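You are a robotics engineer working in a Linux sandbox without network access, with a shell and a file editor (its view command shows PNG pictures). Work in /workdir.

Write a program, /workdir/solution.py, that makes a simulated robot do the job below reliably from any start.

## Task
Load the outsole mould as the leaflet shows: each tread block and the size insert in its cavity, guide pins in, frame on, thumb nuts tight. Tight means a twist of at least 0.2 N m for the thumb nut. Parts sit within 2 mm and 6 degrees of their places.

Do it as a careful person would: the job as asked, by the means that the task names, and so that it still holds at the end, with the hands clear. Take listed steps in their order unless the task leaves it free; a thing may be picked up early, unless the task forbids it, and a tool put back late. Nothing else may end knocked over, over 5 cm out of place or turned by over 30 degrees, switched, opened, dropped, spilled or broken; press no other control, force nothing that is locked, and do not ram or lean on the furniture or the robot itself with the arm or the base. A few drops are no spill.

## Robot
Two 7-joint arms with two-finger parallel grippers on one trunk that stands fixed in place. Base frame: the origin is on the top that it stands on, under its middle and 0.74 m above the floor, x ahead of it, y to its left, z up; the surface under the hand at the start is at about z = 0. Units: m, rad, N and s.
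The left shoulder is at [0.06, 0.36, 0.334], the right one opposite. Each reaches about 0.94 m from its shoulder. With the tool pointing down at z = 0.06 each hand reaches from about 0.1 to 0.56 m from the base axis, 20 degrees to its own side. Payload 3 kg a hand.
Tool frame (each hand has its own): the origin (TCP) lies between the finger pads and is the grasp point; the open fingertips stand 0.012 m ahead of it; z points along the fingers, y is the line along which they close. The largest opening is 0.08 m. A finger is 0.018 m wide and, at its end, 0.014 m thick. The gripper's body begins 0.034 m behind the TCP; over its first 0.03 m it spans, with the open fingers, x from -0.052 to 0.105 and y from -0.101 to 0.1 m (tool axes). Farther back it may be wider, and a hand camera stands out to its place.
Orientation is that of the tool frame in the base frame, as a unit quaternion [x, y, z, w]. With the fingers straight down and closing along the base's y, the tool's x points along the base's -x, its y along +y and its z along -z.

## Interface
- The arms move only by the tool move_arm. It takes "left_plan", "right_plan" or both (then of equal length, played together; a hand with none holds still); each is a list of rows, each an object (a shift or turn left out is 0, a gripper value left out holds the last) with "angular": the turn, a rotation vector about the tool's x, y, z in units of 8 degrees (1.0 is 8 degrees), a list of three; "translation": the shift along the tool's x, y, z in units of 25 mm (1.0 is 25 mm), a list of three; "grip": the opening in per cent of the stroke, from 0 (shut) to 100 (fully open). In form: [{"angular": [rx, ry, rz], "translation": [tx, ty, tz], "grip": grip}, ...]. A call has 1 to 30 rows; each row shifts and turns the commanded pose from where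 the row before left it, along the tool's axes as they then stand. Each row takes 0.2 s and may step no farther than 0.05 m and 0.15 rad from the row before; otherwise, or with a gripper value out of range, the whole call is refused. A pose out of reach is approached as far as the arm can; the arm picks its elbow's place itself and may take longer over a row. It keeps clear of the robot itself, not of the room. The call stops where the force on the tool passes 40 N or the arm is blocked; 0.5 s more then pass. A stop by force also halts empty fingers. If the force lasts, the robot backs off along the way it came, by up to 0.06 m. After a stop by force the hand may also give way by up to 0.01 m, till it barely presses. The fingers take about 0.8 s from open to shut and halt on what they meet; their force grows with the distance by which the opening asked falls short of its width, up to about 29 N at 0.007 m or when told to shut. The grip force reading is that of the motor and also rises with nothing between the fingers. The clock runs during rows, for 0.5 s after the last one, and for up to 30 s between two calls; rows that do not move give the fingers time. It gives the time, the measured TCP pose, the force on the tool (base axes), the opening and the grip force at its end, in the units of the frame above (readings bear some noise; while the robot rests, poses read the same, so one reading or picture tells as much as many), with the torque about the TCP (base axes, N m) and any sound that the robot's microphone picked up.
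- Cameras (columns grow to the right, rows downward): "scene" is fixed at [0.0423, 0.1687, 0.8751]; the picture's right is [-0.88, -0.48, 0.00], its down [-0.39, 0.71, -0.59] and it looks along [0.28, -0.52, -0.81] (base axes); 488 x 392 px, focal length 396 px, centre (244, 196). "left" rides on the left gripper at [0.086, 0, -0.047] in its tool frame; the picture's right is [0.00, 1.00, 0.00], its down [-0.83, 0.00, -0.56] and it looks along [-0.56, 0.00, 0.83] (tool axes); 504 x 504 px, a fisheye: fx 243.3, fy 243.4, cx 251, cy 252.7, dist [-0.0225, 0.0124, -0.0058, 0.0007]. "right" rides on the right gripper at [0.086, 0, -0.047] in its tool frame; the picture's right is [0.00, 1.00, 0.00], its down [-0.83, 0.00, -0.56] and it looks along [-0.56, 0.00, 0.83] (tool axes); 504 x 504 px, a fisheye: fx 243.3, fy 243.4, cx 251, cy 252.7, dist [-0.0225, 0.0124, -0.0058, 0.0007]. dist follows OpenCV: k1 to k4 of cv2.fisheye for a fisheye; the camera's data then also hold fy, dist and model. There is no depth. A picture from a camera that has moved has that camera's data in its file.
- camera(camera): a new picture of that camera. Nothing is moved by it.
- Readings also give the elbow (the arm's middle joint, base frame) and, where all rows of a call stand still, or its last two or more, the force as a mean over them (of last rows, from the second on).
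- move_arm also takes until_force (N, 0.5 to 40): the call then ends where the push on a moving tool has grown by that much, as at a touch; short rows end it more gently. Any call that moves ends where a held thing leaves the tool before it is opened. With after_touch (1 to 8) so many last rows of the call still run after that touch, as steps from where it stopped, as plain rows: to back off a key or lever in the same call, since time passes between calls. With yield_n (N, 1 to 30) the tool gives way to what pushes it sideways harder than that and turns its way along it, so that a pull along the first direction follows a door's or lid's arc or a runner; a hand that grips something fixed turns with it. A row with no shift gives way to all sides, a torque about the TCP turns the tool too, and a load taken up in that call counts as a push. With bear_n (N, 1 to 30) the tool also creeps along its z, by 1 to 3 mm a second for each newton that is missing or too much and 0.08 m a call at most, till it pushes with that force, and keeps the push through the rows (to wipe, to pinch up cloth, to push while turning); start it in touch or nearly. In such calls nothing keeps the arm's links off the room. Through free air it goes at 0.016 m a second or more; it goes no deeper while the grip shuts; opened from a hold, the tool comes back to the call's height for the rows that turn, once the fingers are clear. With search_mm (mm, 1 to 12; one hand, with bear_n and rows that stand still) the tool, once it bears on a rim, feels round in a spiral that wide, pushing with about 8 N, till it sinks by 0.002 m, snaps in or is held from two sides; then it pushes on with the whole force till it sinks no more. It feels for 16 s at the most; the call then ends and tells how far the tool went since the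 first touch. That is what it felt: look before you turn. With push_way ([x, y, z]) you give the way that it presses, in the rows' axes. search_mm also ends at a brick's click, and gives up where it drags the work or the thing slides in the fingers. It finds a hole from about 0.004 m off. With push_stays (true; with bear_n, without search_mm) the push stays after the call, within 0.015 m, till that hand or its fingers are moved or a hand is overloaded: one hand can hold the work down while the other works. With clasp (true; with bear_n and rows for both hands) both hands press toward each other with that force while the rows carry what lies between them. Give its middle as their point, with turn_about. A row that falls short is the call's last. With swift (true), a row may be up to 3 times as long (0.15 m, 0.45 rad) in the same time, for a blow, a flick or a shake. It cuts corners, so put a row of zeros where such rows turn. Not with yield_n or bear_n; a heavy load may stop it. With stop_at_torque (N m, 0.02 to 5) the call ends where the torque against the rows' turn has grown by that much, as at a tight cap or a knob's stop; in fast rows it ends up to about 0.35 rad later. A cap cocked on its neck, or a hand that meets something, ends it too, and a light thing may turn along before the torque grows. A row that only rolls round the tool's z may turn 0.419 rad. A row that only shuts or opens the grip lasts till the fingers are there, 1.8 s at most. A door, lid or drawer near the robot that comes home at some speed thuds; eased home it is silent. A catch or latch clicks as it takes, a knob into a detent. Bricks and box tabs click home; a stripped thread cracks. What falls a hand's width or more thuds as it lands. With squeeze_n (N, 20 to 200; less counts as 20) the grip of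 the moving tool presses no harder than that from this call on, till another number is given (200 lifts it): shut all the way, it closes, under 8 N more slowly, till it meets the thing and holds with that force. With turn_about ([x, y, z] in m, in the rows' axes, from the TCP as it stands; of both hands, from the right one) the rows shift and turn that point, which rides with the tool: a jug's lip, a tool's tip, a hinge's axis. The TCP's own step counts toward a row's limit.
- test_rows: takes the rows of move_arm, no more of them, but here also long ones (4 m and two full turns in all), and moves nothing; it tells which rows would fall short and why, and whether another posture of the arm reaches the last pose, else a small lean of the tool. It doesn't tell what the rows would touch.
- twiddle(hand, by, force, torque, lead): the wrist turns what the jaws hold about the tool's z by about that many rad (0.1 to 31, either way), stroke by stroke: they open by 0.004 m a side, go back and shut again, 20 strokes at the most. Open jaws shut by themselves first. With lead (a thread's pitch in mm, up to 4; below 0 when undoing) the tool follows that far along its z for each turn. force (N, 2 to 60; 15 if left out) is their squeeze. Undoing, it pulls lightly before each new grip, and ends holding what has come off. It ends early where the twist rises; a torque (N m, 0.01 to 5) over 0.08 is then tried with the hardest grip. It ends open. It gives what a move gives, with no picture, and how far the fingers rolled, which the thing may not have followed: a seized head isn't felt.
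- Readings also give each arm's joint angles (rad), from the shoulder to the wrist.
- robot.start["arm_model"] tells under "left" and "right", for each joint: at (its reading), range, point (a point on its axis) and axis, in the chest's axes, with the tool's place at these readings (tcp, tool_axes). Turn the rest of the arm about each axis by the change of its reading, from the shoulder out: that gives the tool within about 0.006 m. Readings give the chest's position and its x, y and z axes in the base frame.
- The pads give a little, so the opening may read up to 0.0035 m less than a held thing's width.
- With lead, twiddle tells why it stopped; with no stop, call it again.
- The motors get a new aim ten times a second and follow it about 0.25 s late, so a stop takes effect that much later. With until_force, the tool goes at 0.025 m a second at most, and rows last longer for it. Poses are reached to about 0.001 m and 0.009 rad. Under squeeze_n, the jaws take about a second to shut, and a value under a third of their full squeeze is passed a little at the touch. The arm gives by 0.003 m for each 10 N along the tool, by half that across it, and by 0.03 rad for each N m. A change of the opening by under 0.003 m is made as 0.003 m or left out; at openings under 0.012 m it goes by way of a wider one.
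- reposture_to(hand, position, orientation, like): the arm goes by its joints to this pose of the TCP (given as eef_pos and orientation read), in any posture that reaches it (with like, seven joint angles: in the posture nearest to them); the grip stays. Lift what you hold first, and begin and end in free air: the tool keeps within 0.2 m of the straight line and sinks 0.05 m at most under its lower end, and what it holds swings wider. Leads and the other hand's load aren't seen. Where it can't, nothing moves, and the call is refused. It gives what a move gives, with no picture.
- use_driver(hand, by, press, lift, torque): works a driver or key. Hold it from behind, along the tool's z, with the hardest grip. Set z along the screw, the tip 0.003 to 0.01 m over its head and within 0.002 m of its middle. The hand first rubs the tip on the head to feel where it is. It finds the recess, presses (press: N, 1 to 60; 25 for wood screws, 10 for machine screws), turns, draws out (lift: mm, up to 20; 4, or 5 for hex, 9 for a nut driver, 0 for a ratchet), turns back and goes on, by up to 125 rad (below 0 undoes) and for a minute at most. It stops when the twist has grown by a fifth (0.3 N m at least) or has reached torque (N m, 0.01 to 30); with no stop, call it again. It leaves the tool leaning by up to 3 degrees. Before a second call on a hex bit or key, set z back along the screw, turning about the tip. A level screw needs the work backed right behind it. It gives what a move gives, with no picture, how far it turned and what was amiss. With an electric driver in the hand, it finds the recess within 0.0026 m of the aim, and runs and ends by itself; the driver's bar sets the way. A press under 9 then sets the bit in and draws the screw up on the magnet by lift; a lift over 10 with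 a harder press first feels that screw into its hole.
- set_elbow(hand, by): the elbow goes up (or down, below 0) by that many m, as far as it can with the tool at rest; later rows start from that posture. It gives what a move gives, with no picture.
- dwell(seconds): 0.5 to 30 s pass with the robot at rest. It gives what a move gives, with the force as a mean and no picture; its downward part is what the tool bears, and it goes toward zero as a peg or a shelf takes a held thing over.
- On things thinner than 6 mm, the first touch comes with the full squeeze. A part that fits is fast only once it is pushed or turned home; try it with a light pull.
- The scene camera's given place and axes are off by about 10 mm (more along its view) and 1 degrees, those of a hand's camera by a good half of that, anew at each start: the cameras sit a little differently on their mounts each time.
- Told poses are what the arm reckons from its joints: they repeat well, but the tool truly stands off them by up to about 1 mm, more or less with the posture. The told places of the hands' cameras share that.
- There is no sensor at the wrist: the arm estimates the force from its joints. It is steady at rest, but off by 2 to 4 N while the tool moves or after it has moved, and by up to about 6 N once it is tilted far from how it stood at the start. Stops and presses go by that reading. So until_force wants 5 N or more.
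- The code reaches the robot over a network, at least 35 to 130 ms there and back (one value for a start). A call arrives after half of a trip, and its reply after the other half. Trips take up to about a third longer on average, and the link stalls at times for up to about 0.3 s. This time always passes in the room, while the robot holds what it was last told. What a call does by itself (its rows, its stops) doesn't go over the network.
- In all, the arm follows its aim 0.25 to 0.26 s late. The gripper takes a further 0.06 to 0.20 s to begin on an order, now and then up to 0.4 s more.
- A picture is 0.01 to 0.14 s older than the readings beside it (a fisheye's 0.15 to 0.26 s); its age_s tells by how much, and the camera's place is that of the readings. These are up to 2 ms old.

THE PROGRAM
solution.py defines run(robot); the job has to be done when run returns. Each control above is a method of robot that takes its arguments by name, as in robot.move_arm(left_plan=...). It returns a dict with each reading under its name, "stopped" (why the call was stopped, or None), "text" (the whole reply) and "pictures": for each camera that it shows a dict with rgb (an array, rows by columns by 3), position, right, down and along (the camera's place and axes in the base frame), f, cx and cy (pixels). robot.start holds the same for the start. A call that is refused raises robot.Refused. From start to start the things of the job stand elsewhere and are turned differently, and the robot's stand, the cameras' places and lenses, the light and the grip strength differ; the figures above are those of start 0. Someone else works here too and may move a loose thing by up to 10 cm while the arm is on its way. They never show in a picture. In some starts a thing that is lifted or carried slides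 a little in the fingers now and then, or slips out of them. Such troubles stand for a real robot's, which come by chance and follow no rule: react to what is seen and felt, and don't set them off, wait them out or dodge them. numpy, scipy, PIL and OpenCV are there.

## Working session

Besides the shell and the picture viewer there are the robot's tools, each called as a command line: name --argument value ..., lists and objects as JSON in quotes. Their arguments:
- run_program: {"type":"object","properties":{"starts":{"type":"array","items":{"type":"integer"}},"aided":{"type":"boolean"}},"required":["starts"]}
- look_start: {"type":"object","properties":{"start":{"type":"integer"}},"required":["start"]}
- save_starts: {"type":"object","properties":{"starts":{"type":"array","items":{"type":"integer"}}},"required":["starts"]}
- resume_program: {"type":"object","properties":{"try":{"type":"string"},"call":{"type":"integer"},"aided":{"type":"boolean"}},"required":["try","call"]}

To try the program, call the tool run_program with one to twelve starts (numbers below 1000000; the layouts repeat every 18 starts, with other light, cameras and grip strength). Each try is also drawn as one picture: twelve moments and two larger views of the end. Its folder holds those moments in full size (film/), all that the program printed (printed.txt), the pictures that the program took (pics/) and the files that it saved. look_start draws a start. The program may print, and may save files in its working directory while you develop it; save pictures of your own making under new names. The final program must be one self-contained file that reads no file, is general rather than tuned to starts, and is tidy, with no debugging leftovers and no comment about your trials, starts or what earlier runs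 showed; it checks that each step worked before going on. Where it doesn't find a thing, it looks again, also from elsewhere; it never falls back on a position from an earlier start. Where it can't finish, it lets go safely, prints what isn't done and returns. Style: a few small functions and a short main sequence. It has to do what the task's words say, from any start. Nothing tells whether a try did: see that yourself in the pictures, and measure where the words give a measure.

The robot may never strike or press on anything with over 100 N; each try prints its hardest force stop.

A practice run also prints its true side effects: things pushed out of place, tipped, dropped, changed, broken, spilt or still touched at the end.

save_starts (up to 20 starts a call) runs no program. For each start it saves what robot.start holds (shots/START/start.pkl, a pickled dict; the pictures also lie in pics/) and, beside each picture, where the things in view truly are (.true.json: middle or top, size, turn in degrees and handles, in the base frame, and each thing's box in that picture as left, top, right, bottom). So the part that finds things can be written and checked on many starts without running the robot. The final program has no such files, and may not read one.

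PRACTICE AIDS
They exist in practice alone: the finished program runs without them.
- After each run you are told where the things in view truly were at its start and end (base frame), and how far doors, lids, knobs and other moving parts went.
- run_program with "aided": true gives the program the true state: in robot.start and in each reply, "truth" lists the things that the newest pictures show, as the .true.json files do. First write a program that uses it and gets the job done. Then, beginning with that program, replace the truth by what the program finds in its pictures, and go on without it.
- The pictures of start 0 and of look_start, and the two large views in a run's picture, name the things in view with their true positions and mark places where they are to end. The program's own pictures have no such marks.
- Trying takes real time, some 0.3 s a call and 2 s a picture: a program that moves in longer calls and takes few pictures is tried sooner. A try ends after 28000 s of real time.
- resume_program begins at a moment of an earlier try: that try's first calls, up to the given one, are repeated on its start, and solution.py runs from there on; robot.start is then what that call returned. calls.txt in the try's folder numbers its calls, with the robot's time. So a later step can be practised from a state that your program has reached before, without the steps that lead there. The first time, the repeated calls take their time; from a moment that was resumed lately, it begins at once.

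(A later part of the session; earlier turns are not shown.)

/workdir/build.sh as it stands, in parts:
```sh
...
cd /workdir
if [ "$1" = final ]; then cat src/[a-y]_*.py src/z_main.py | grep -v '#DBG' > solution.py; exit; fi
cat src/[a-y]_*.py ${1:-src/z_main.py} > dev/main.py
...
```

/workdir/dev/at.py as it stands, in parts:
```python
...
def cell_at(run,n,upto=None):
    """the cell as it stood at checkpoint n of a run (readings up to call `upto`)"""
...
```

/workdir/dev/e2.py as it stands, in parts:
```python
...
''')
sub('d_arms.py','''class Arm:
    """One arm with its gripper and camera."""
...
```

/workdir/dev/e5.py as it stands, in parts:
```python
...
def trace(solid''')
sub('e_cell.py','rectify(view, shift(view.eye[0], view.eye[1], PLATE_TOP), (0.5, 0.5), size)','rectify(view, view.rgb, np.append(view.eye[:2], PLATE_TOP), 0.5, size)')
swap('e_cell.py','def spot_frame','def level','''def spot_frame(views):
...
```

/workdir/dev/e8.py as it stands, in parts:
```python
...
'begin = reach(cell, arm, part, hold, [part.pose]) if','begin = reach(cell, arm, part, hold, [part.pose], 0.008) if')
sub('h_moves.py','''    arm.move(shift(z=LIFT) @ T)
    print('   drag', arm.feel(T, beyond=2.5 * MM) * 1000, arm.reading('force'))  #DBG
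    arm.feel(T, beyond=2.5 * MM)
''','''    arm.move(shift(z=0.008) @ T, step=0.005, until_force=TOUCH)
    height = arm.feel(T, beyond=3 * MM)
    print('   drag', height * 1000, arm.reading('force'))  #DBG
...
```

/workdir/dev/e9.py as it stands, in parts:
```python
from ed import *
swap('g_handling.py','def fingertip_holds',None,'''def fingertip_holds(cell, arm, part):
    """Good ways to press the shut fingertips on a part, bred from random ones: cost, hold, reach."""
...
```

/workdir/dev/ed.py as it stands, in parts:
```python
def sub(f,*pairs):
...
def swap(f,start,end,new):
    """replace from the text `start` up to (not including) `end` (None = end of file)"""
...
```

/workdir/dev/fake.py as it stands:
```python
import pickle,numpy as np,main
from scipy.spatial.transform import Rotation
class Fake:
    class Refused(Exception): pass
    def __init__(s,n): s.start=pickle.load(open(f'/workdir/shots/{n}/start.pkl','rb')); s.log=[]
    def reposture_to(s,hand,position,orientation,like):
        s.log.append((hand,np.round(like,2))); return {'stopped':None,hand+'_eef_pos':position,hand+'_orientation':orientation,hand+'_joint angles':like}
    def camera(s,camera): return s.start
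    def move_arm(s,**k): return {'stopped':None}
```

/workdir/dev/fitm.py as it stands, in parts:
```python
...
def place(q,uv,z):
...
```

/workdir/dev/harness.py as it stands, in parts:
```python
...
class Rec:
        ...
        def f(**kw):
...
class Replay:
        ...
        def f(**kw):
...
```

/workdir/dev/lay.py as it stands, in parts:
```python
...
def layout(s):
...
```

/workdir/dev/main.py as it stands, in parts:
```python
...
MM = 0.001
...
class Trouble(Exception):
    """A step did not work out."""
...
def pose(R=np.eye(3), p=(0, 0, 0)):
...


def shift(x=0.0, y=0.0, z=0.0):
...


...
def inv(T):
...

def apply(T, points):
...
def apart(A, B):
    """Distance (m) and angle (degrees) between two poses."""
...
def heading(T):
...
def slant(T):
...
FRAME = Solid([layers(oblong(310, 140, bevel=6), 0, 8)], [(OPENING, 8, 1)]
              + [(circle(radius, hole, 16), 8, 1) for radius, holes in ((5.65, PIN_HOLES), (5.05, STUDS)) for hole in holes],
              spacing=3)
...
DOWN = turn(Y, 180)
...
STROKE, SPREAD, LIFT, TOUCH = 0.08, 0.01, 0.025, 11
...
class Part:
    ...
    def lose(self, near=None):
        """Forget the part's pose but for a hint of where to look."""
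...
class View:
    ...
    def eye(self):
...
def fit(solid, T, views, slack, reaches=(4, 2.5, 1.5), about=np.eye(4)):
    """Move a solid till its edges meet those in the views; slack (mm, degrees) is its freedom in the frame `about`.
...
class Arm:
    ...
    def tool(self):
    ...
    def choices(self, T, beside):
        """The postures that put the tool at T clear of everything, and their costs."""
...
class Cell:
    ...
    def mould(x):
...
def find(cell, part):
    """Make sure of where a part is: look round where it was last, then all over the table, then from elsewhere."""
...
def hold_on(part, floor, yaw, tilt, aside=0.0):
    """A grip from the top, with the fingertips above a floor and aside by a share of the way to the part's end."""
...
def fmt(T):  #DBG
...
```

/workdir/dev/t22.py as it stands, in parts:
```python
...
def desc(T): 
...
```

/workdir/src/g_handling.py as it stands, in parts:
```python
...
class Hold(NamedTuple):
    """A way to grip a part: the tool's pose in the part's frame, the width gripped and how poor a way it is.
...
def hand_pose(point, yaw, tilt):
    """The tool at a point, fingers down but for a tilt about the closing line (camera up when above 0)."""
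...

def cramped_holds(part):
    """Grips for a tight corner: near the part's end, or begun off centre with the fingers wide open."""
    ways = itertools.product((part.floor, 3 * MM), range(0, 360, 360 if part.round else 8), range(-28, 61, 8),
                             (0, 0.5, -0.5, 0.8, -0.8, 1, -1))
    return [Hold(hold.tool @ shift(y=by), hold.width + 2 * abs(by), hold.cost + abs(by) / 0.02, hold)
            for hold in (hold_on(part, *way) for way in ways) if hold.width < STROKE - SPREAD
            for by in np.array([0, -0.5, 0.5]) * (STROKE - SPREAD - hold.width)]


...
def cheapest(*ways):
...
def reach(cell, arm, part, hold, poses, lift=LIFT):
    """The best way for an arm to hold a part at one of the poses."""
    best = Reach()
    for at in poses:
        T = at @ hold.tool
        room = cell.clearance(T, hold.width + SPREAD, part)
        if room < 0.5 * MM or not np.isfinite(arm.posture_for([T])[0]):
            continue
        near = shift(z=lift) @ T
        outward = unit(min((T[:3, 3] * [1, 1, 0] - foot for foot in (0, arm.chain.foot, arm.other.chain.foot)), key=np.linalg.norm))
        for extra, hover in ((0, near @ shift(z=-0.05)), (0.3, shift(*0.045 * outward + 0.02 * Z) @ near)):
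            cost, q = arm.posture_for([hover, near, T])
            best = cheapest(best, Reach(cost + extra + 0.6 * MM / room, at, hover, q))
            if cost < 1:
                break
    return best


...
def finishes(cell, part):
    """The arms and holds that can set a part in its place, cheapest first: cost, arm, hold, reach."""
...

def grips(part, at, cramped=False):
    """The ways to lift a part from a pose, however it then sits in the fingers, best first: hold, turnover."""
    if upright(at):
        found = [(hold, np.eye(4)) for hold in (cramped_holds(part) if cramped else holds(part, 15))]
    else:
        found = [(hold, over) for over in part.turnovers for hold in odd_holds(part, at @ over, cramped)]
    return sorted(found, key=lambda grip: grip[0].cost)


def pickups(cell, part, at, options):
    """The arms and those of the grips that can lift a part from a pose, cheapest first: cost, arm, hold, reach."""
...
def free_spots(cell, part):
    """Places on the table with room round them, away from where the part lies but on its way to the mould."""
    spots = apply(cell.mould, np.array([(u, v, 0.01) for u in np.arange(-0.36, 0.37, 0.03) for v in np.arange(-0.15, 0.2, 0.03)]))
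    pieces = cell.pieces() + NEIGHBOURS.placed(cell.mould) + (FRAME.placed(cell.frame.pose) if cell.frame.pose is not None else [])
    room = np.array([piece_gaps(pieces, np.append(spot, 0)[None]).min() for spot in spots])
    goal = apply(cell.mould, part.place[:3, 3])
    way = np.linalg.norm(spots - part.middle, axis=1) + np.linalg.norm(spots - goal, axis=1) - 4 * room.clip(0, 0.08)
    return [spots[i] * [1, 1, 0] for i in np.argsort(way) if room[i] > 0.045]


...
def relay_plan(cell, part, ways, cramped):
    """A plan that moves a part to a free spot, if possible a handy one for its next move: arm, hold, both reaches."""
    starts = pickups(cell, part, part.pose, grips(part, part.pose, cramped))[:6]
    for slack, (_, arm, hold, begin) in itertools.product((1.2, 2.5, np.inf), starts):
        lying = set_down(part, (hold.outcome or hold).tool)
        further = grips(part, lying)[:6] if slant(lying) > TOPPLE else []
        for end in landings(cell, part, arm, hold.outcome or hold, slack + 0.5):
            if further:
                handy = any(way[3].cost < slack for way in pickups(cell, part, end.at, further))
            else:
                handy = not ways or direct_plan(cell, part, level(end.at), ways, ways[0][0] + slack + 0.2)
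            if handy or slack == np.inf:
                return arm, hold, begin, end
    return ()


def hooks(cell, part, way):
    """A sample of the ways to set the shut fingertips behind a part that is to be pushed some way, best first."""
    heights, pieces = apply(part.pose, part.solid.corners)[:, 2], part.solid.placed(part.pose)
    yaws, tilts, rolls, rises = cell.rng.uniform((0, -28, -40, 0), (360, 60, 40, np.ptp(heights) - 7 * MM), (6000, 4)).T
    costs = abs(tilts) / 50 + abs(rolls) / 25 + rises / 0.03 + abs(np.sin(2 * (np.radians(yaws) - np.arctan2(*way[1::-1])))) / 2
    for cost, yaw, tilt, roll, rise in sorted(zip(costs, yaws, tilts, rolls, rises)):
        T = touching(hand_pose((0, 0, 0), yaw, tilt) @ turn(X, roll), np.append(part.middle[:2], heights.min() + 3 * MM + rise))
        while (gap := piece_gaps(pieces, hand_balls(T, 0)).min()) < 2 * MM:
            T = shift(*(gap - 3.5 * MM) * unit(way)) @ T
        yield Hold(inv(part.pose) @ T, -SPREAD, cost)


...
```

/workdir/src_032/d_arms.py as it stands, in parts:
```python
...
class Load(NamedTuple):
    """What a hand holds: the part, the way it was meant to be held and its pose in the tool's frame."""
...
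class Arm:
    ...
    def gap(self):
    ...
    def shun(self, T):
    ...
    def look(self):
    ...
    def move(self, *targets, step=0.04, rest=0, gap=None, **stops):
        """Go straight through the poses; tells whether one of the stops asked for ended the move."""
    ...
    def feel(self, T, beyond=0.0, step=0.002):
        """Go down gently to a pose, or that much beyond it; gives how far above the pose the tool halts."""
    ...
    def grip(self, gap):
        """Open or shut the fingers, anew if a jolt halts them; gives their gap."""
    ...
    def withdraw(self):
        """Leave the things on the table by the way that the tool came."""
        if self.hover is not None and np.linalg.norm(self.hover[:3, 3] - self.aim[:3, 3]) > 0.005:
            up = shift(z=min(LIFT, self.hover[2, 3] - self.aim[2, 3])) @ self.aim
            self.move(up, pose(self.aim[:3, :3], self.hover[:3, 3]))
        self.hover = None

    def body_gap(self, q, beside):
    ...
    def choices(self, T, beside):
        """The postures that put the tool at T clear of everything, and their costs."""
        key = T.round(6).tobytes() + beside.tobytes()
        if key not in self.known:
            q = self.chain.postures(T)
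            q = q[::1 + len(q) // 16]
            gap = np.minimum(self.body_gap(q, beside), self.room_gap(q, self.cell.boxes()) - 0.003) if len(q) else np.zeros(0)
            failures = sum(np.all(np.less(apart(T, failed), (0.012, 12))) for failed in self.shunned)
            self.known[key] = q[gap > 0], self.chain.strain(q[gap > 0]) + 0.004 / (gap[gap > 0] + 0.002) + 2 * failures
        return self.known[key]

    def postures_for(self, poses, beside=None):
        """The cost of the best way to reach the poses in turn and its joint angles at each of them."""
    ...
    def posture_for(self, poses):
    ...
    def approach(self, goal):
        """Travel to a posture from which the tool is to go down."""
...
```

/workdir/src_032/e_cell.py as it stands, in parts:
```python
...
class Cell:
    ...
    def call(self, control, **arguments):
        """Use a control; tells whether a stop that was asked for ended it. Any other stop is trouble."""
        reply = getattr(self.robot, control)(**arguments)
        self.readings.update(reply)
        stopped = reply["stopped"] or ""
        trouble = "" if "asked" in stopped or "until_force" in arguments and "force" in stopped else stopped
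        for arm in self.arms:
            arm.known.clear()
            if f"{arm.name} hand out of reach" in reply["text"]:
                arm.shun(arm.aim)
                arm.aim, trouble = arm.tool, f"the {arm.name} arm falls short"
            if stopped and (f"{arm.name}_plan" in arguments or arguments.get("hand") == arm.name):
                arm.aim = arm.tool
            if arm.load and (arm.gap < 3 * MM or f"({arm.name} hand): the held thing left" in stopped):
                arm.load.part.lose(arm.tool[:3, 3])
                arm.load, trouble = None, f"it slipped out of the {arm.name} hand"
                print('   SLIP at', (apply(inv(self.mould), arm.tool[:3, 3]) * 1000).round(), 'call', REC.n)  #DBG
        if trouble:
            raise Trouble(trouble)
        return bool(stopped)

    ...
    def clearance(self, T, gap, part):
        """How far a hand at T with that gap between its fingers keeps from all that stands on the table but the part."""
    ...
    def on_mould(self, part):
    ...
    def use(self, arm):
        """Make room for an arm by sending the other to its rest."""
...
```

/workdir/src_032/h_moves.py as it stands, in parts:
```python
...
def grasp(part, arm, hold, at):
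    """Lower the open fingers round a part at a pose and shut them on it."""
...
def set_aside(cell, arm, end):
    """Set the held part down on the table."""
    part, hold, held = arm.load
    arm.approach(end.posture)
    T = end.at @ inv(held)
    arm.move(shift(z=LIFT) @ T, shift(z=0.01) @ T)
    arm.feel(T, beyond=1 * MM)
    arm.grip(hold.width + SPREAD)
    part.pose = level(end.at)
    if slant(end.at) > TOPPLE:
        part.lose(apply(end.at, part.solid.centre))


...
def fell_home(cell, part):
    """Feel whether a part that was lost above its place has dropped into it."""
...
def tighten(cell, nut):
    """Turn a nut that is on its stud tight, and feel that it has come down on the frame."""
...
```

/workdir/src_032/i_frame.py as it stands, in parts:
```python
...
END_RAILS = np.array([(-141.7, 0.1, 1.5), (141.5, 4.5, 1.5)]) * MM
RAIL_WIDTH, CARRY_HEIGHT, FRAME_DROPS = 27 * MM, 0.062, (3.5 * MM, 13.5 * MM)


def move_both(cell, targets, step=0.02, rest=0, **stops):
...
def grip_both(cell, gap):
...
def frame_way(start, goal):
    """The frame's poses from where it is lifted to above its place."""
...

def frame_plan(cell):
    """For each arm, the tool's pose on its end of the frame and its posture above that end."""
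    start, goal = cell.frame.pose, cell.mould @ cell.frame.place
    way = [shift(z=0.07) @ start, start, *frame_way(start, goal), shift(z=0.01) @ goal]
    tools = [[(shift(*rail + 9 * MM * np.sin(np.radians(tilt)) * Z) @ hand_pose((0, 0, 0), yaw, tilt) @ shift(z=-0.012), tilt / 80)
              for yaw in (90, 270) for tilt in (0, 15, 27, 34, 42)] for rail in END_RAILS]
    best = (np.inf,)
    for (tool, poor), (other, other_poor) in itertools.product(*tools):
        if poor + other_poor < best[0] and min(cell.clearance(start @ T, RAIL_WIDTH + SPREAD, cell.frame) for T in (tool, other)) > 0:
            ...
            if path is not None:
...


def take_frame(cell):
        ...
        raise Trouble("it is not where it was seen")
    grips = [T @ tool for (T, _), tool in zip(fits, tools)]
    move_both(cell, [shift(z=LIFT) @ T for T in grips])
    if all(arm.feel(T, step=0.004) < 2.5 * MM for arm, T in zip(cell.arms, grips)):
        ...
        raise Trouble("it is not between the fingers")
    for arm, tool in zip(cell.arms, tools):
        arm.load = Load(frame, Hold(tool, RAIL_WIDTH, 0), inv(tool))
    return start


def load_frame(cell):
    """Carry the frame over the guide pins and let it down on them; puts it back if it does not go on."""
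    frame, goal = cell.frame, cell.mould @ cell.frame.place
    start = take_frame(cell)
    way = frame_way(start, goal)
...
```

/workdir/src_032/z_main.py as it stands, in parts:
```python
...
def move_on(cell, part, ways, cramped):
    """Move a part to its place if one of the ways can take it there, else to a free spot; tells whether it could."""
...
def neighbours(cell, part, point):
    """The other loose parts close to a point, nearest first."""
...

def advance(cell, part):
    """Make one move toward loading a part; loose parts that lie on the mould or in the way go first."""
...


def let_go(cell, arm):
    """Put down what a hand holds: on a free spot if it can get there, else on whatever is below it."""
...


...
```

```bash
cd /workdir/dev && cat > e33.py <<'E'
from ed import *
sub('d_arms.py','''        """Leave the things on the table by the way that the tool came."""
        if self.hover is not None and np.linalg.norm(self.hover[:3, 3] - self.aim[:3, 3]) > 0.005:
            up = shift(z=min(LIFT, self.hover[2, 3] - self.aim[2, 3])) @ self.aim
            self.move(up, pose(self.aim[:3, :3], self.hover[:3, 3]))
        self.hover = None
''','''        """Leave the things on the table by the way that the tool came; an empty hand tries that only once."""
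        hover, self.hover = self.hover, self.hover if self.load else None
        if hover is not None and np.linalg.norm(hover[:3, 3] - self.aim[:3, 3]) > 0.005:
            self.move(shift(z=min(LIFT, hover[2, 3] - self.aim[2, 3])) @ self.aim, pose(self.aim[:3, :3], hover[:3, 3]))
        self.hover = None
''','(gap[gap > 0] + 0.002) + 2 * failures','(gap[gap > 0] + 0.002) + 5 * failures')
sub('e_cell.py','''            if stopped and (f"{arm.name}_plan" in arguments or arguments.get("hand") == arm.name):
                arm.aim = arm.tool
''','''            if "force" in trouble and f"{arm.name}_plan" in arguments:
                arm.shun(arm.aim)
            if stopped and (f"{arm.name}_plan" in arguments or arguments.get("hand") == arm.name):
                arm.aim = arm.tool
''')
sub('h_moves.py','''    arm.move(shift(z=LIFT) @ T, shift(z=0.01) @ T)
    arm.feel(T, beyond=1 * MM)
''','''    arm.move(shift(z=LIFT) @ T)
    if arm.feel(T, beyond=1 * MM, step=0.003) > 8 * MM:
        arm.shun(T)
        raise Trouble("something lies where it is to be set down")
''')
sub('g_handling.py','''    goal = apply(cell.mould, part.place[:3, 3])
    way = np.linalg''','''    for T in cell.arms[0].shunned + cell.arms[1].shunned:
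        room = np.minimum(room, np.linalg.norm(spots - T[:3, 3], axis=1))
    goal = apply(cell.mould, part.place[:3, 3])
    way = np.linalg''')
swap('g_handling.py','\n\ndef hooks(',None,'')
swap('i_frame.py','def frame_plan(','    grips = [T @ tool','''def rail_holds(rail):
    """The ways to grip the frame by one of its end rails."""
    return [Hold(hand_pose(rail + 9 * MM * np.sin(np.radians(tilt)) * Z, yaw, tilt) @ shift(z=-0.012), RAIL_WIDTH, tilt / 80)
            for yaw in (90, 270) for tilt in (0, 15, 27, 34, 42)]


def frame_plan(cell, start):
    """For each arm, its hold on its end of the frame and its posture above that end, if the frame can be carried."""
    goal = cell.mould @ cell.frame.place
    way = [shift(z=0.07) @ start, start, *frame_way(start, goal), shift(z=0.01) @ goal]
    free = [[hold for hold in rail_holds(rail) if cell.clearance(start @ hold.tool, RAIL_WIDTH + SPREAD, cell.frame) > 0]
            for rail in END_RAILS]
    best = (np.inf,)
    for left, right in itertools.product(*free):
        if left.cost + right.cost < best[0]:
            cost, path = cell.arms[0].postures_for([T @ left.tool for T in way])
            if path is not None:
                other_cost, other_path = cell.arms[1].postures_for([T @ right.tool for T in way], path)
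                if other_path is not None:
                    best = cheapest(best, (cost + other_cost + left.cost + right.cost, (left, right), (path[0], other_path[0])))
    print('   frame plan', best[0], [(round(heading(h.tool)), round(slant(h.tool @ DOWN))) for h in best[1]] if len(best) > 1 else None)  #DBG
    return best[1:]


def see_frame(frame, arm, start):
    """The frame's exact pose as an arm's camera shows it, where it is expected."""
    T, share = fit(FRAME, start, [arm.look()], (3, 3, 0.5, 0.3, 0.3, 1))
    print(f'   frame {share:.2f}', fmt(inv(start) @ T))  #DBG
    frame.lose()
    if share < 0.5 or apart(T, start)[0] > 0.006:
        raise Trouble("it is not where it was seen")
    return T


def slide_frame(cell):
    """Slide the frame by one end to where both hands can take it; tells whether there is such a place."""
    frame, start = cell.frame, cell.frame.pose
    options = [(hold, np.eye(4)) for rail in END_RAILS for hold in rail_holds(rail)]
    for by in (by for by in FRAME_SLIDES if frame_plan(cell, start @ by)):
        for _, arm, hold, begin in pickups(cell, frame, start, options):
            end = reach(cell, arm, frame, hold, [start @ by])
            if np.isfinite(arm.posture_for([begin.hover, start @ hold.tool, start @ by @ hold.tool])[0] + end.cost):
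                cell.use(arm)
                arm.approach(begin.posture)
                grasp(frame, arm, hold, see_frame(frame, arm, start))
                arm.hover = end.hover
                arm.move(start @ by @ inv(start) @ arm.aim, step=0.005)
                arm.grip(RAIL_WIDTH + SPREAD)
                frame.lose(apply(start @ by, FRAME.centre))
                return True
    return False


def take_frame(cell, holds, postures):
    """Grip the frame by both its ends; gives the pose from which it is taken."""
    frame, start = cell.frame, cell.frame.pose
    cell.use(cell.arms[0])
    for arm, q in zip(cell.arms, postures):
        arm.approach(q)
    grip_both(cell, RAIL_WIDTH + SPREAD)
''')
sub('i_frame.py','''    grips = [T @ tool for (T, _), tool in zip(fits, tools)]
''','''    grips = [see_frame(frame, arm, start) @ hold.tool for arm, hold in zip(cell.arms, holds)]
''','''    for arm, tool in zip(cell.arms, tools):
        arm.load = Load(frame, Hold(tool, RAIL_WIDTH, 0), inv(tool))
''','''    for arm, hold in zip(cell.arms, holds):
        arm.load = Load(frame, hold, inv(hold.tool))
''','def load_frame(cell):','def load_frame(cell, plan):','start = take_frame(cell)','start = take_frame(cell, *plan)',
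'''(3.5 * MM, 13.5 * MM)
''','''(3.5 * MM, 13.5 * MM)
FRAME_SLIDES = [shift(x * MM, y * MM) for x, y in ((35, 0), (-35, 0), (50, 0), (-50, 0), (0, 25), (0, -25))]
''')
swap('z_main.py','def advance(','def let_go(','''def advance_frame(cell):
    """Load the frame; if the hands have no room at its ends, slide it or move aside what lies there."""
    frame = cell.frame
    plan = frame_plan(cell, frame.pose)
    if plan:
        return load_frame(cell, plan)
    near = [other for rail in END_RAILS for other in neighbours(cell, frame, apply(frame.pose, rail))]
    if not slide_frame(cell) and not any(move_on(cell, other, (), cramped) for cramped in (False, True) for other in near):
        frame.lose()
        raise Trouble("it is out of reach")


def advance(cell, part):
    """Make one move toward loading a part; loose parts that lie on the mould or in the way go first."""
    if part.turned:
        return tighten(cell, part)
    for other in cell.parts:
        if other is not part and other.last is not None:
            with contextlib.suppress(Trouble):
                find(cell, other)
    strays = [other for other in cell.parts if other not in (part, cell.frame) and not other.done and cell.on_mould(other)]
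    if not strays and part in cell.fillings + cell.pins:
        fell_home(cell, part)
    part = strays[0] if strays else part
    find(cell, part)
    if part is cell.frame:
        return advance_frame(cell)
    if part.done:
        return
    ways = () if strays else finishes(cell, part)
    crowded = part.middle if ways or strays else apply(cell.mould, part.place[:3, 3])
    movers = [(part, ways)] * bool(ways or strays) + [(other, ()) for other in neighbours(cell, part, crowded)]
    if not any(move_on(cell, *mover, cramped) for mover in movers for cramped in (False, True)):
        part.lose()
        raise Trouble("it is out of reach")


''')
E
python3 e33.py && cd .. && ./build.sh && cd dev && cat at.py sv.py | head -60
```

```text
from sv import *
import harness,pickle,time
from t22 import desc
def cell_at(run,n,upto=None):
    """the cell as it stood at checkpoint n of a run (readings up to call `upto`)"""
    d='/workdir/runs/'+run; r=harness.Replay(d); states=pickle.load(open(d+'/states.pkl','rb'))
    cell=Cell(r); harness.restore(cell,states[n])
    for c in r.calls[:upto or n]:
        if c[0]!='camera' and isinstance(c[2],dict): cell.readings.update(c[2])
    if upto:
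        for a in cell.arms: a.aim=a.tool
    cell.P={p.name:p for p in cell.parts}
    return cell
from ba import *
import harness
def survey_data(s):
    d=pickle.load(open(f'/workdir/runs/009_start{s}/survey.pkl','rb'))
    vs=[revive(v) for v in d['views'] if v is not None]
    for v in vs: v.screens=hand_screen(.08).placed(v.tool)
    return vs,d['mould']
def truths(s):
    import truth
    out={(t['name'],tuple(t['centre'])):t for t in truth.things(s)}
    import glob,json
    for f in glob.glob(f'/workdir/runs/009_start{s}/pics/*.true.json'):
        for t in json.load(open(f))['things']: out[(t['name'],tuple(t['centre']))]=t
    st,calls=harness.load(f'/workdir/runs/009_start{s}')
    for c in calls:
        if isinstance(c[2],dict):
            for t in c[2].get('truth',[]) or []:
                if isinstance(t,dict): out[(t['name'],tuple(t['centre']))]=t
    return list(out.values())
STARTS=[0,1,2,4,5,6,8,11,12,14,16,17]
```

```bash
cd /workdir/dev && cat > p16.py <<'E'
from at import *
from lay import layout
cell=layout(4); p=cell.fillings[1]; arm=cell.arms[1]
cell.fillings[0].pose=cell.mould@cell.fillings[0].place
if sys.argv[1]=='1': cell.fillings[10].pose=None
ok=lambda T:len(arm.choices(T,arm.other.rest)[0])
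found=[]; t=time.time()
for floor,yaw,tilt,aside in itertools.product((p.floor,3*MM),range(0,360,3),range(-28,61,3),(0,.5,-.5,.8,-.8,1,-1)):
    if abs(tilt)<15: continue
    h=hold_on(p,floor,yaw,tilt,aside); T=p.pose@h.tool
    if h.width<.07 and cell.clearance(T,h.width+SPREAD,p)>.0005 and ok(T):
        near=shift(z=LIFT)@T
        found.append((round(h.cost,1),round(floor*1e3),yaw,tilt,aside,round(h.width*1e3),round(cell.clearance(T,h.width+SPREAD,p)*1e3,1),desc(T),[ok(shift(z=z*MM)@T) for z in (0,25,50,70)],ok(near@shift(z=-.05))))
found.sort(); print(len(found),len([f for f in found if min(f[8][:3])]),time.time()-t,*found[:14],sep='\n',flush=True)
E
(python3 p16.py 0 > /tmp/a0 &  python3 p16.py 1 > /tmp/a1; wait); cat /tmp/a0 /tmp/a1
```

```text
28
5
14.68693470954895
(np.float64(2.0), 3, 141, -28, 0, 47, np.float64(2.1), 'lean to -6 by 28, side 0', [1, 0, 0, 0], 0)
(np.float64(2.0), 12, 321, 35, 0, 15, np.float64(2.5), 'lean to -6 by 34, side 0', [6, 5, 4, 0], 0)
(np.float64(2.1), 3, 321, 29, 0, 47, np.float64(2.0), 'lean to -6 by 28, side 0', [3, 0, 0, 0], 0)
(np.float64(2.2), 3, 321, 32, 0, 47, np.float64(1.7), 'lean to -6 by 31, side 0', [5, 2, 0, 0], 0)
(np.float64(2.5), 12, 321, 29, 0.5, 15, np.float64(1.3), 'lean to -6 by 28, side 0', [1, 0, 0, 0], 0)
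(np.float64(2.6), 12, 321, 32, 0.5, 15, np.float64(3.7), 'lean to -6 by 31, side 0', [4, 1, 0, 0], 0)
(np.float64(2.8), 12, 318, 35, 0.5, 15, np.float64(1.5), 'lean to -8 by 34, side 0', [4, 4, 4, 2], 0)
(np.float64(2.9), 12, 321, 38, -0.5, 15, np.float64(1.4), 'lean to -6 by 37, side 0', [5, 3, 4, 4], 0)
(np.float64(3.5), 3, 138, -25, -0.5, 42, np.float64(3.4), 'lean to -9 by 25, side 0', [2, 0, 0, 0], 0)
(np.float64(3.5), 3, 318, 26, 0.5, 42, np.float64(4.3), 'lean to -9 by 25, side 0', [2, 0, 0, 0], 0)
(np.float64(3.5), 3, 321, 26, 0.5, 42, np.float64(2.6), 'lean to -6 by 25, side 0', [1, 0, 0, 0], 0)
(np.float64(3.6), 3, 138, -28, -0.5, 42, np.float64(3.7), 'lean to -9 by 28, side 0', [3, 0, 0, 0], 0)
(np.float64(3.6), 3, 318, 29, 0.5, 42, np.float64(2.2), 'lean to -8 by 28, side 0', [4, 2, 0, 0], 0)
(np.float64(3.6), 12, 318, 35, 0.8, 15, np.float64(1.9), 'lean to -8 by 34, side 0', [4, 5, 6, 2], 0)
28
5
11.462913036346436
(np.float64(2.0), 3, 141, -28, 0, 47, np.float64(2.1), 'lean to -6 by 28, side 0', [1, 0, 0, 0], 0)
(np.float64(2.0), 12, 321, 35, 0, 15, np.float64(2.5), 'lean to -6 by 34, side 0', [6, 5, 4, 0], 0)
(np.float64(2.1), 3, 321, 29, 0, 47, np.float64(2.0), 'lean to -6 by 28, side 0', [3, 0, 0, 0], 0)
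(np.float64(2.2), 3, 321, 32, 0, 47, np.float64(1.7), 'lean to -6 by 31, side 0', [5, 2, 0, 0], 0)
(np.float64(2.5), 12, 321, 29, 0.5, 15, np.float64(1.3), 'lean to -6 by 28, side 0', [1, 0, 0, 0], 0)
(np.float64(2.6), 12, 321, 32, 0.5, 15, np.float64(3.7), 'lean to -6 by 31, side 0', [4, 1, 0, 0], 0)
(np.float64(2.8), 12, 318, 35, 0.5, 15, np.float64(1.5), 'lean to -8 by 34, side 0', [4, 4, 4, 2], 0)
(np.float64(2.9), 12, 321, 38, -0.5, 15, np.float64(1.4), 'lean to -6 by 37, side 0', [5, 3, 4, 4], 0)
(np.float64(3.5), 3, 138, -25, -0.5, 42, np.float64(3.4), 'lean to -9 by 25, side 0', [2, 0, 0, 0], 0)
(np.float64(3.5), 3, 318, 26, 0.5, 42, np.float64(4.3), 'lean to -9 by 25, side 0', [2, 0, 0, 0], 0)
(np.float64(3.5), 3, 321, 26, 0.5, 42, np.float64(2.6), 'lean to -6 by 25, side 0', [1, 0, 0, 0], 0)
(np.float64(3.6), 3, 138, -28, -0.5, 42, np.float64(3.7), 'lean to -9 by 28, side 0', [3, 0, 0, 0], 0)
(np.float64(3.6), 3, 318, 29, 0.5, 42, np.float64(2.2), 'lean to -8 by 28, side 0', [4, 2, 0, 0], 0)
(np.float64(3.6), 12, 318, 35, 0.8, 15, np.float64(1.9), 'lean to -8 by 34, side 0', [4, 5, 6, 2], 0)
```

```bash
cd /workdir/dev && cat > e34.py <<'E'
from ed import *
swap('g_handling.py','def cramped_holds(','    return [Hold(hold.tool @ shift(y=by)','''def cramped_holds(part, rng, count=12000):
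    """A sample of grips for a tight corner: near the part's end, or begun off centre with the fingers wide open."""
    ways = zip(rng.choice((part.floor, 3 * MM), count), rng.uniform(0, 360 * (not part.round), count),
               rng.uniform(-28, 60, count), rng.choice((0, 0, 0.5, -0.5, 0.8, -0.8, 1, -1), count))
''')
sub('g_handling.py','''        for extra, hover in ((0, near @ shift(z=-0.05)), (0.3, shift(*0.045 * outward + 0.02 * Z) @ near)):
''','''        hovers = near @ shift(z=-0.05), shift(*0.045 * outward + 0.02 * Z) @ near, shift(z=LIFT) @ near
        for extra, hover in zip((0, 0.3, 1), hovers):
''','            if cost < 1:\n','            if cost < 1 + 10 * extra:\n',
'def grips(part, at, cramped=False):','def grips(cell, part, at, cramped=False):','cramped_holds(part) if','cramped_holds(part, cell.rng) if',
'grips(part, part.pose, cramped)','grips(cell, part, part.pose, cramped)','grips(part, lying)','grips(cell, part, lying)')
E
python3 e34.py && cd .. && ./build.sh && cd dev && cat t46.py
```

```text
from lay import *
from t22 import desc
import time
for s,n,uv in [(3,'far heel block',0),(4,'far heel block',0),(6,'far heel block',0),(6,'near heel block',0),(15,'far front block',0),(15,'near front block',0),(11,'size insert',(-.261,.399))]:
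    cell=layout(s)
    for p in cell.fillings:
        if p.name==n: break
        p.pose=cell.mould@p.place; p.done=True
    if uv: p.pose=cell.mould@shift(*uv)@turn(Z,20)
    t0=time.time(); a=pickups(cell,p,p.pose,grips(p,p.pose,False)); r=pickups(cell,p,p.pose,grips(p,p.pose,True))
    print(s,n,(p.middle[:2]*1000).round(),len(a),len(r),round(time.time()-t0), [o.name for o in neighbours(cell,p,p.middle)])
    for c,arm,h,b in r[:3]: print('    ',round(c,1),arm.name,desc(b.at@h.tool),'w %.0f of %.0f'%(h.width*1e3,h.outcome.width*1e3),'room %.1f'%(cell.clearance(b.at@h.tool,h.width+SPREAD,p)*1e3),round(b.cost,1))
```

```bash
cd /workdir/dev && sed -i 's/grips(p,p.pose/grips(cell,p,p.pose/g' t46.py && timeout 550 python3 t46.py
```

```text
3 far heel block [ 622. -305.] 0 36 20 ['near ball block']
     4.2 right lean to -107 by 15, side 0 w 70 of 28 room 5.4 0.9
     4.3 right lean to -101 by 19, side 0 w 70 of 17 room 3.0 1.3
     4.4 right lean to -99 by 20, side 0 w 70 of 17 room 2.9 1.3
4 far heel block [ 147. -493.] 0 4 31 ['near front block']
     6.6 right lean to -86 by 27, side 0 w 70 of 35 room 1.9 4.0
     7.9 right lean to -12 by 42, side 0 w 70 of 16 room 1.6 3.7
     8.8 right lean to -10 by 42, side 0 w 70 of 16 room 2.1 3.5
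6 far heel block [  31. -240.] 0 51 18 []
     3.9 right lean to 60 by 55, side 0 w 17 of 17 room 6.2 0.8
     4.0 right lean to 67 by 54, side 0 w 17 of 17 room 8.4 0.9
     4.1 right lean to 64 by 53, side 0 w 17 of 17 room 7.0 1.0
6 near heel block [620. 214.] 0 110 11 []
     3.4 left lean to 65 by 3, side 0 w 70 of 14 room 3.9 1.3
     3.9 left lean to 107 by 18, side 0 w 70 of 17 room 5.7 0.9
     3.9 left lean to 109 by 23, side 0 w 70 of 17 room 10.0 0.8
15 far front block [ 129. -460.] 0 38 12 ['near front block']
     3.7 right lean to -12 by 56, side 0 w 15 of 15 room 9.0 0.8
     3.7 right lean to -18 by 55, side 0 w 15 of 15 room 8.9 0.9
     3.8 right lean to -15 by 57, side 0 w 15 of 15 room 10.2 0.8
15 near front block [ 133. -533.] 1 113 23 []
     4.2 right lean to -78 by 19, side 0 w 70 of 34 room 3.1 1.9
     4.2 right lean to -78 by 19, side 0 w 70 of 34 room 2.8 2.0
     4.4 right lean to -78 by 17, side 0 w 70 of 34 room 4.8 2.2
11 size insert [642. -89.] 0 17 10 []
     4.9 right lean to 130 by 56, side 0 w 38 of 38 room 5.5 1.0
     5.0 right lean to 129 by 52, side 0 w 38 of 38 room 2.5 1.4
     5.1 right lean to 124 by 53, side 0 w 70 of 38 room 1.8 1.2
```

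```bash
cd /workdir/dev && grep -n "^frame call" ../runs/032_start37/log.txt | head -3; grep -n "^frame call" ../runs/032_start38/log.txt | head -3; cat p8.py | head -20
```

```text
159:frame call 406 t 665
162:frame call 406 t 665
165:frame call 406 t 665
from at import *
from lay import layout
def show(cell,p,tag,shifts=None):
    t0=time.time(); r=push_plan(cell,p,shifts or ways_out(cell,p))
    if not r: print(tag,p.name,(p.middle*1e3).round(),'NONE',round(time.time()-t0)); return
    arm,h,b,e=r; T=b.at@h.tool
    print(tag,p.name,(p.middle*1e3).round(),arm.name,desc(T),'tips',(apply(T,FINGERTIPS).mean(0)*1e3).round(),'by',((e.at-b.at)[:2,3]*1e3).round(),'room %.1f'%(cell.clearance(T,0,p)*1e3),round(b.cost,1),b.posture.round(1),round(time.time()-t0),'s',flush=True)
if __name__=='__main__':
 k=int(sys.argv[1])
 if k==0:
  for run,n,s in (('032_start37',406,1),('032_start38',55,-1)):
    cell=cell_at(run,n); p=cell.frame
    for o in cell.fillings: o.pose=cell.mould@o.place; o.done=True
    show(cell,p,run,[s*.035*p.pose[:3,0]*(X+Y)])
 for seed in range(k,4,2):
    cell=layout(4); cell.rng=np.random.default_rng(seed); p=cell.fillings[0]; p.pose=cell.mould@p.place
    if seed>1: cell.fillings[10].pose=None
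    show(cell,cell.fillings[1],4)
```

```bash
cd /workdir/dev && cat > s1.py <<'E'
from at import *
for run,n in (('032_start37',406),('032_start38',55)):
    cell=cell_at(run,n); frame=cell.frame; start=frame.pose
    for o in cell.fillings: o.pose=cell.mould@o.place; o.done=True
    print(run,[(apply(inv(start),n.middle)*1e3).round() for n in cell.nuts if n.middle is not None]); frame_plan(cell,start)
    options = [(hold, np.eye(4)) for rail in END_RAILS for hold in rail_holds(rail)]
    for by in FRAME_SLIDES:
        print(by[:2,3]*1e3,end=''); t=time.time()
        if frame_plan(cell,start@by):
            for c,arm,hold,begin in pickups(cell,frame,start,options):
                end=reach(cell,arm,frame,hold,[start@by])
                print('     ',arm.name,round(c,1),(hold.tool[:3,3]*1e3).round(),desc(start@hold.tool),round(end.cost,1),arm.posture_for([begin.hover, start @ hold.tool, start @ by @ hold.tool])[0],round(time.time()-t,1))
E
python3 s1.py; cat harness.py | sed -n 1,200p | grep -n "resume" 
```

```text
032_start37 [array([-320.,  138.,   -4.]), array([115.,  -6.,   2.])]
   frame plan inf None
[35.  0.]   frame plan 1.284546127379817 [(-90, 0), (-90, 27)]
      left 0.3 [-142.    0.   14.] lean to -129 by 0, side 0 0.7 0.2919796302560797 0.6
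      left 0.5 [-142.    3.   15.] lean to 0 by 14, side 0 0.5 0.32968793437315663 0.6
      right 0.5 [-142.    0.   14.] lean to -129 by 0, side 0 1.1 0.6269020570594693 0.6
      left 0.5 [-142.   -3.   15.] lean to -178 by 15, side 0 0.6 0.3483414604792247 0.6
      right 0.5 [-142.    3.   15.] lean to 0 by 14, side 0 0.5 0.38035865173655375 0.6
      left 0.6 [-142.    0.   14.] lean to -129 by 0, side 0 1.0 0.7191685881968263 0.6
      right 0.7 [-142.    6.   16.] lean to 0 by 26, side 0 0.5 0.3289625668505916 0.7
      left 0.7 [-142.   -5.   16.] lean to -179 by 27, side 0 0.5 0.3884241384624962 0.7
      left 0.7 [-142.    6.   16.] lean to 0 by 26, side 0 0.6 0.4302013065646387 0.7
      right 0.9 [-142.    0.   14.] lean to -129 by 0, side 0 1.3 1.0466269252589468 0.7
      left 0.9 [-142.   -7.   16.] lean to -179 by 34, side 0 0.7 0.46155575388902204 0.7
      right 1.0 [-142.    7.   16.] lean to 0 by 33, side 0 0.7 0.6804152238815199 0.7
      left 1.1 [-142.    7.   16.] lean to 0 by 33, side 0 0.9 0.8278936614359509 0.7
      left 1.1 [-142.   -8.   16.] lean to -179 by 42, side 0 0.9 0.5907222327024734 0.7
[-35.   0.]   frame plan 1.3702063782806948 [(-90, 0), (-90, 27)]
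      left 0.3 [-142.    0.   14.] lean to -129 by 0, side 0 0.3 0.2835783541680733 0.3
      left 0.5 [-142.    3.   15.] lean to 0 by 14, side 0 0.3 0.31145445032698404 0.3
      right 0.5 [-142.    0.   14.] lean to -129 by 0, side 0 0.5 0.5337616005237241 0.3
      left 0.5 [-142.   -3.   15.] lean to -178 by 15, side 0 0.3 0.3472773089256933 0.3
      right 0.5 [-142.    3.   15.] lean to 0 by 14, side 0 0.3 0.3900470364370494 0.3
      left 0.6 [-142.    0.   14.] lean to -129 by 0, side 0 0.6 0.6956394683035114 0.3
      right 0.7 [-142.    6.   16.] lean to 0 by 26, side 0 0.3 0.36882435937556424 0.4
      left 0.7 [-142.   -5.   16.] lean to -179 by 27, side 0 0.4 0.3998247854748775 0.4
      left 0.7 [-142.    6.   16.] lean to 0 by 26, side 0 0.4 0.39827820237570527 0.4
      right 0.9 [-142.    0.   14.] lean to -129 by 0, side 0 0.8 0.9687643990551451 0.4
      left 0.9 [-142.   -7.   16.] lean to -179 by 34, side 0 0.5 0.477080593620085 0.4
      right 1.0 [-142.    7.   16.] lean to 0 by 33, side 0 0.6 0.6738095708001733 0.4
      left 1.1 [-142.    7.   16.] lean to 0 by 33, side 0 0.6 0.7587185958440762 0.4
      left 1.1 [-142.   -8.   16.] lean to -179 by 42, side 0 0.6 0.6137024184333345 0.4
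[50.  0.]   frame plan 1.3352456376642126 [(-90, 0), (-90, 27)]
      left 0.3 [-142.    0.   14.] lean to -129 by 0, side 0 0.3 0.3180959985863124 0.4
      left 0.5 [-142.    3.   15.] lean to 0 by 14, side 0 0.4 0.3623958100101153 0.4
      right 0.5 [-142.    0.   14.] lean to -129 by 0, side 0 0.9 0.7147503802251683 0.4
      left 0.5 [-142.   -3.   15.] lean to -178 by 15, side 0 0.4 0.3687512385327268 0.4
      right 0.5 [-142.    3.   15.] lean to 0 by 14, side 0 0.4 0.37255891442853567 0.4
      left 0.6 [-142.    0.   14.] lean to -129 by 0, side 0 0.7 0.7484464194734773 0.4
      right 0.7 [-142.    6.   16.] lean to 0 by 26, side 0 0.4 0.3527022066854623 0.4
      left 0.7 [-142.   -5.   16.] lean to -179 by 27, side 0 0.4 0.40556267381159056 0.4
      left 0.7 [-142.    6.   16.] lean to 0 by 26, side 0 0.5 0.47751774845677275 0.4
      right 0.9 [-142.    0.   14.] lean to -129 by 0, side 0 1.0 1.0840619132456313 0.4
      left 0.9 [-142.   -7.   16.] lean to -179 by 34, side 0 0.6 0.4766136307984004 0.4
      right 1.0 [-142.    7.   16.] lean to 0 by 33, side 0 0.6 0.6768400649005043 0.4
      left 1.1 [-142.    7.   16.] lean to 0 by 33, side 0 1.1 0.9159026234186983 0.4
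      left 1.1 [-142.   -8.   16.] lean to -179 by 42, side 0 0.8 0.6110538853339497 0.5
[-50.   0.]   frame plan inf None
[ 0. 25.]   frame plan 2.1190522512151415 [(-90, 27), (-90, 15)]
      left 0.3 [-142.    0.   14.] lean to -129 by 0, side 0 0.3 0.2761245115164927 0.2
      left 0.5 [-142.    3.   15.] lean to 0 by 14, side 0 0.4 0.3369952519991115 0.2
      right 0.5 [-142.    0.   14.] lean to -129 by 0, side 0 0.4 0.5238613339236099 0.2
      left 0.5 [-142.   -3.   15.] lean to -178 by 15, side 0 0.4 0.38932237036549083 0.2
      right 0.5 [-142.    3.   15.] lean to 0 by 14, side 0 0.4 0.3991697819467083 0.2
      left 0.6 [-142.    0.   14.] lean to -129 by 0, side 0 inf inf 0.2
      right 0.7 [-142.    6.   16.] lean to 0 by 26, side 0 0.9 0.5970098135873535 0.2
      left 0.7 [-142.   -5.   16.] lean to -179 by 27, side 0 0.4 0.3676698013824997 0.2
      left 0.7 [-142.    6.   16.] lean to 0 by 26, side 0 0.9 0.6560926887919237 0.2
      right 0.9 [-142.    0.   14.] lean to -129 by 0, side 0 inf inf 0.2
      left 0.9 [-142.   -7.   16.] lean to -179 by 34, side 0 0.4 0.4549666876771439 0.3
      right 1.0 [-142.    7.   16.] lean to 0 by 33, side 0 inf inf 0.3
      left 1.1 [-142.    7.   16.] lean to 0 by 33, side 0 inf inf 0.3
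      left 1.1 [-142.   -8.   16.] lean to -179 by 42, side 0 0.5 0.5897992442429135 0.3
[  0. -25.]   frame plan inf None
032_start38 [array([344., -65.,  -2.]), array([-110.,    5.,    2.])]
   frame plan inf None
[35.  0.]   frame plan 1.3090600381854787 [(-90, 0), (-90, 27)]
      right 0.5 [142.   4.  14.] lean to 105 by 0, side 0 0.5 0.553432980507994 0.6
      right 0.5 [142.   8.  15.] lean to 0 by 14, side 0 0.3 0.3238829297435389 0.6
      right 0.7 [142.  10.  16.] lean to 0 by 26, side 0 0.3 0.36341639628056227 0.6
      right 1.0 [142.   5.  14.] lean to 105 by 0, side 0 1.0 1.1980291793670752 0.6
      right 1.0 [142.  11.  16.] lean to 0 by 33, side 0 0.6 0.7558974579079879 0.7
[-35.   0.]   frame plan 1.3789881330116438 [(-90, 0), (-90, 34)]
      right 0.5 [142.   4.  14.] lean to 105 by 0, side 0 1.4 0.6633634940578195 0.5
      right 0.5 [142.   8.  15.] lean to 0 by 14, side 0 0.6 0.3304104714133112 0.5
      right 0.7 [142.  10.  16.] lean to 0 by 26, side 0 0.6 0.35813351503205815 0.5
      right 1.0 [142.   5.  14.] lean to 105 by 0, side 0 1.5 1.188814914713818 0.5
      right 1.0 [142.  11.  16.] lean to 0 by 33, side 0 0.8 0.7398626184269386 0.5
[50.  0.]   frame plan inf None
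[-50.   0.]   frame plan 1.3646078365360794 [(-90, 0), (-90, 34)]
      right 0.5 [142.   4.  14.] lean to 105 by 0, side 0 0.9 0.695445570270436 0.5
      right 0.5 [142.   8.  15.] lean to 0 by 14, side 0 0.4 0.3322001107095814 0.5
      right 0.7 [142.  10.  16.] lean to 0 by 26, side 0 0.4 0.3457646079208329 0.5
      right 1.0 [142.   5.  14.] lean to 105 by 0, side 0 1.2 1.2386147305261812 0.5
      right 1.0 [142.  11.  16.] lean to 0 by 33, side 0 0.6 0.7283142237866825 0.5
[ 0. 25.]   frame plan 1.721978066284843 [(-90, 15), (-90, 27)]
      right 0.5 [142.   4.  14.] lean to 105 by 0, side 0 0.4 0.5402184384360629 0.2
      right 0.5 [142.   8.  15.] lean to 0 by 14, side 0 0.4 0.3739602251634227 0.2
      right 0.7 [142.  10.  16.] lean to 0 by 26, side 0 0.9 0.6498819010231575 0.2
      right 1.0 [142.   5.  14.] lean to 105 by 0, side 0 inf inf 0.2
      right 1.0 [142.  11.  16.] lean to 0 by 33, side 0 inf inf 0.2
[  0. -25.]   frame plan 1.3451375969093278 [(-90, 0), (-90, 34)]
      right 0.5 [142.   4.  14.] lean to 105 by 0, side 0 1.0 0.7520897089730437 0.4
      right 0.5 [142.   8.  15.] lean to 0 by 14, side 0 0.3 0.32301781360345433 0.5
      right 0.7 [142.  10.  16.] lean to 0 by 26, side 0 0.3 0.33532943114519315 0.5
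      right 1.0 [142.   5.  14.] lean to 105 by 0, side 0 1.0 1.0170397588909694 0.5
      right 1.0 [142.  11.  16.] lean to 0 by 33, side 0 0.4 0.582062895493699 0.5
33:def resumed(robot,r,main):
34:    d,n=open('/workdir/dev/resume.txt').read().split()[:2]; n=int(n); d='/workdir/runs/'+d
47:    try: main.run(r) if robot.start.get('clock',1)==0 else resumed(robot,r,main)
```

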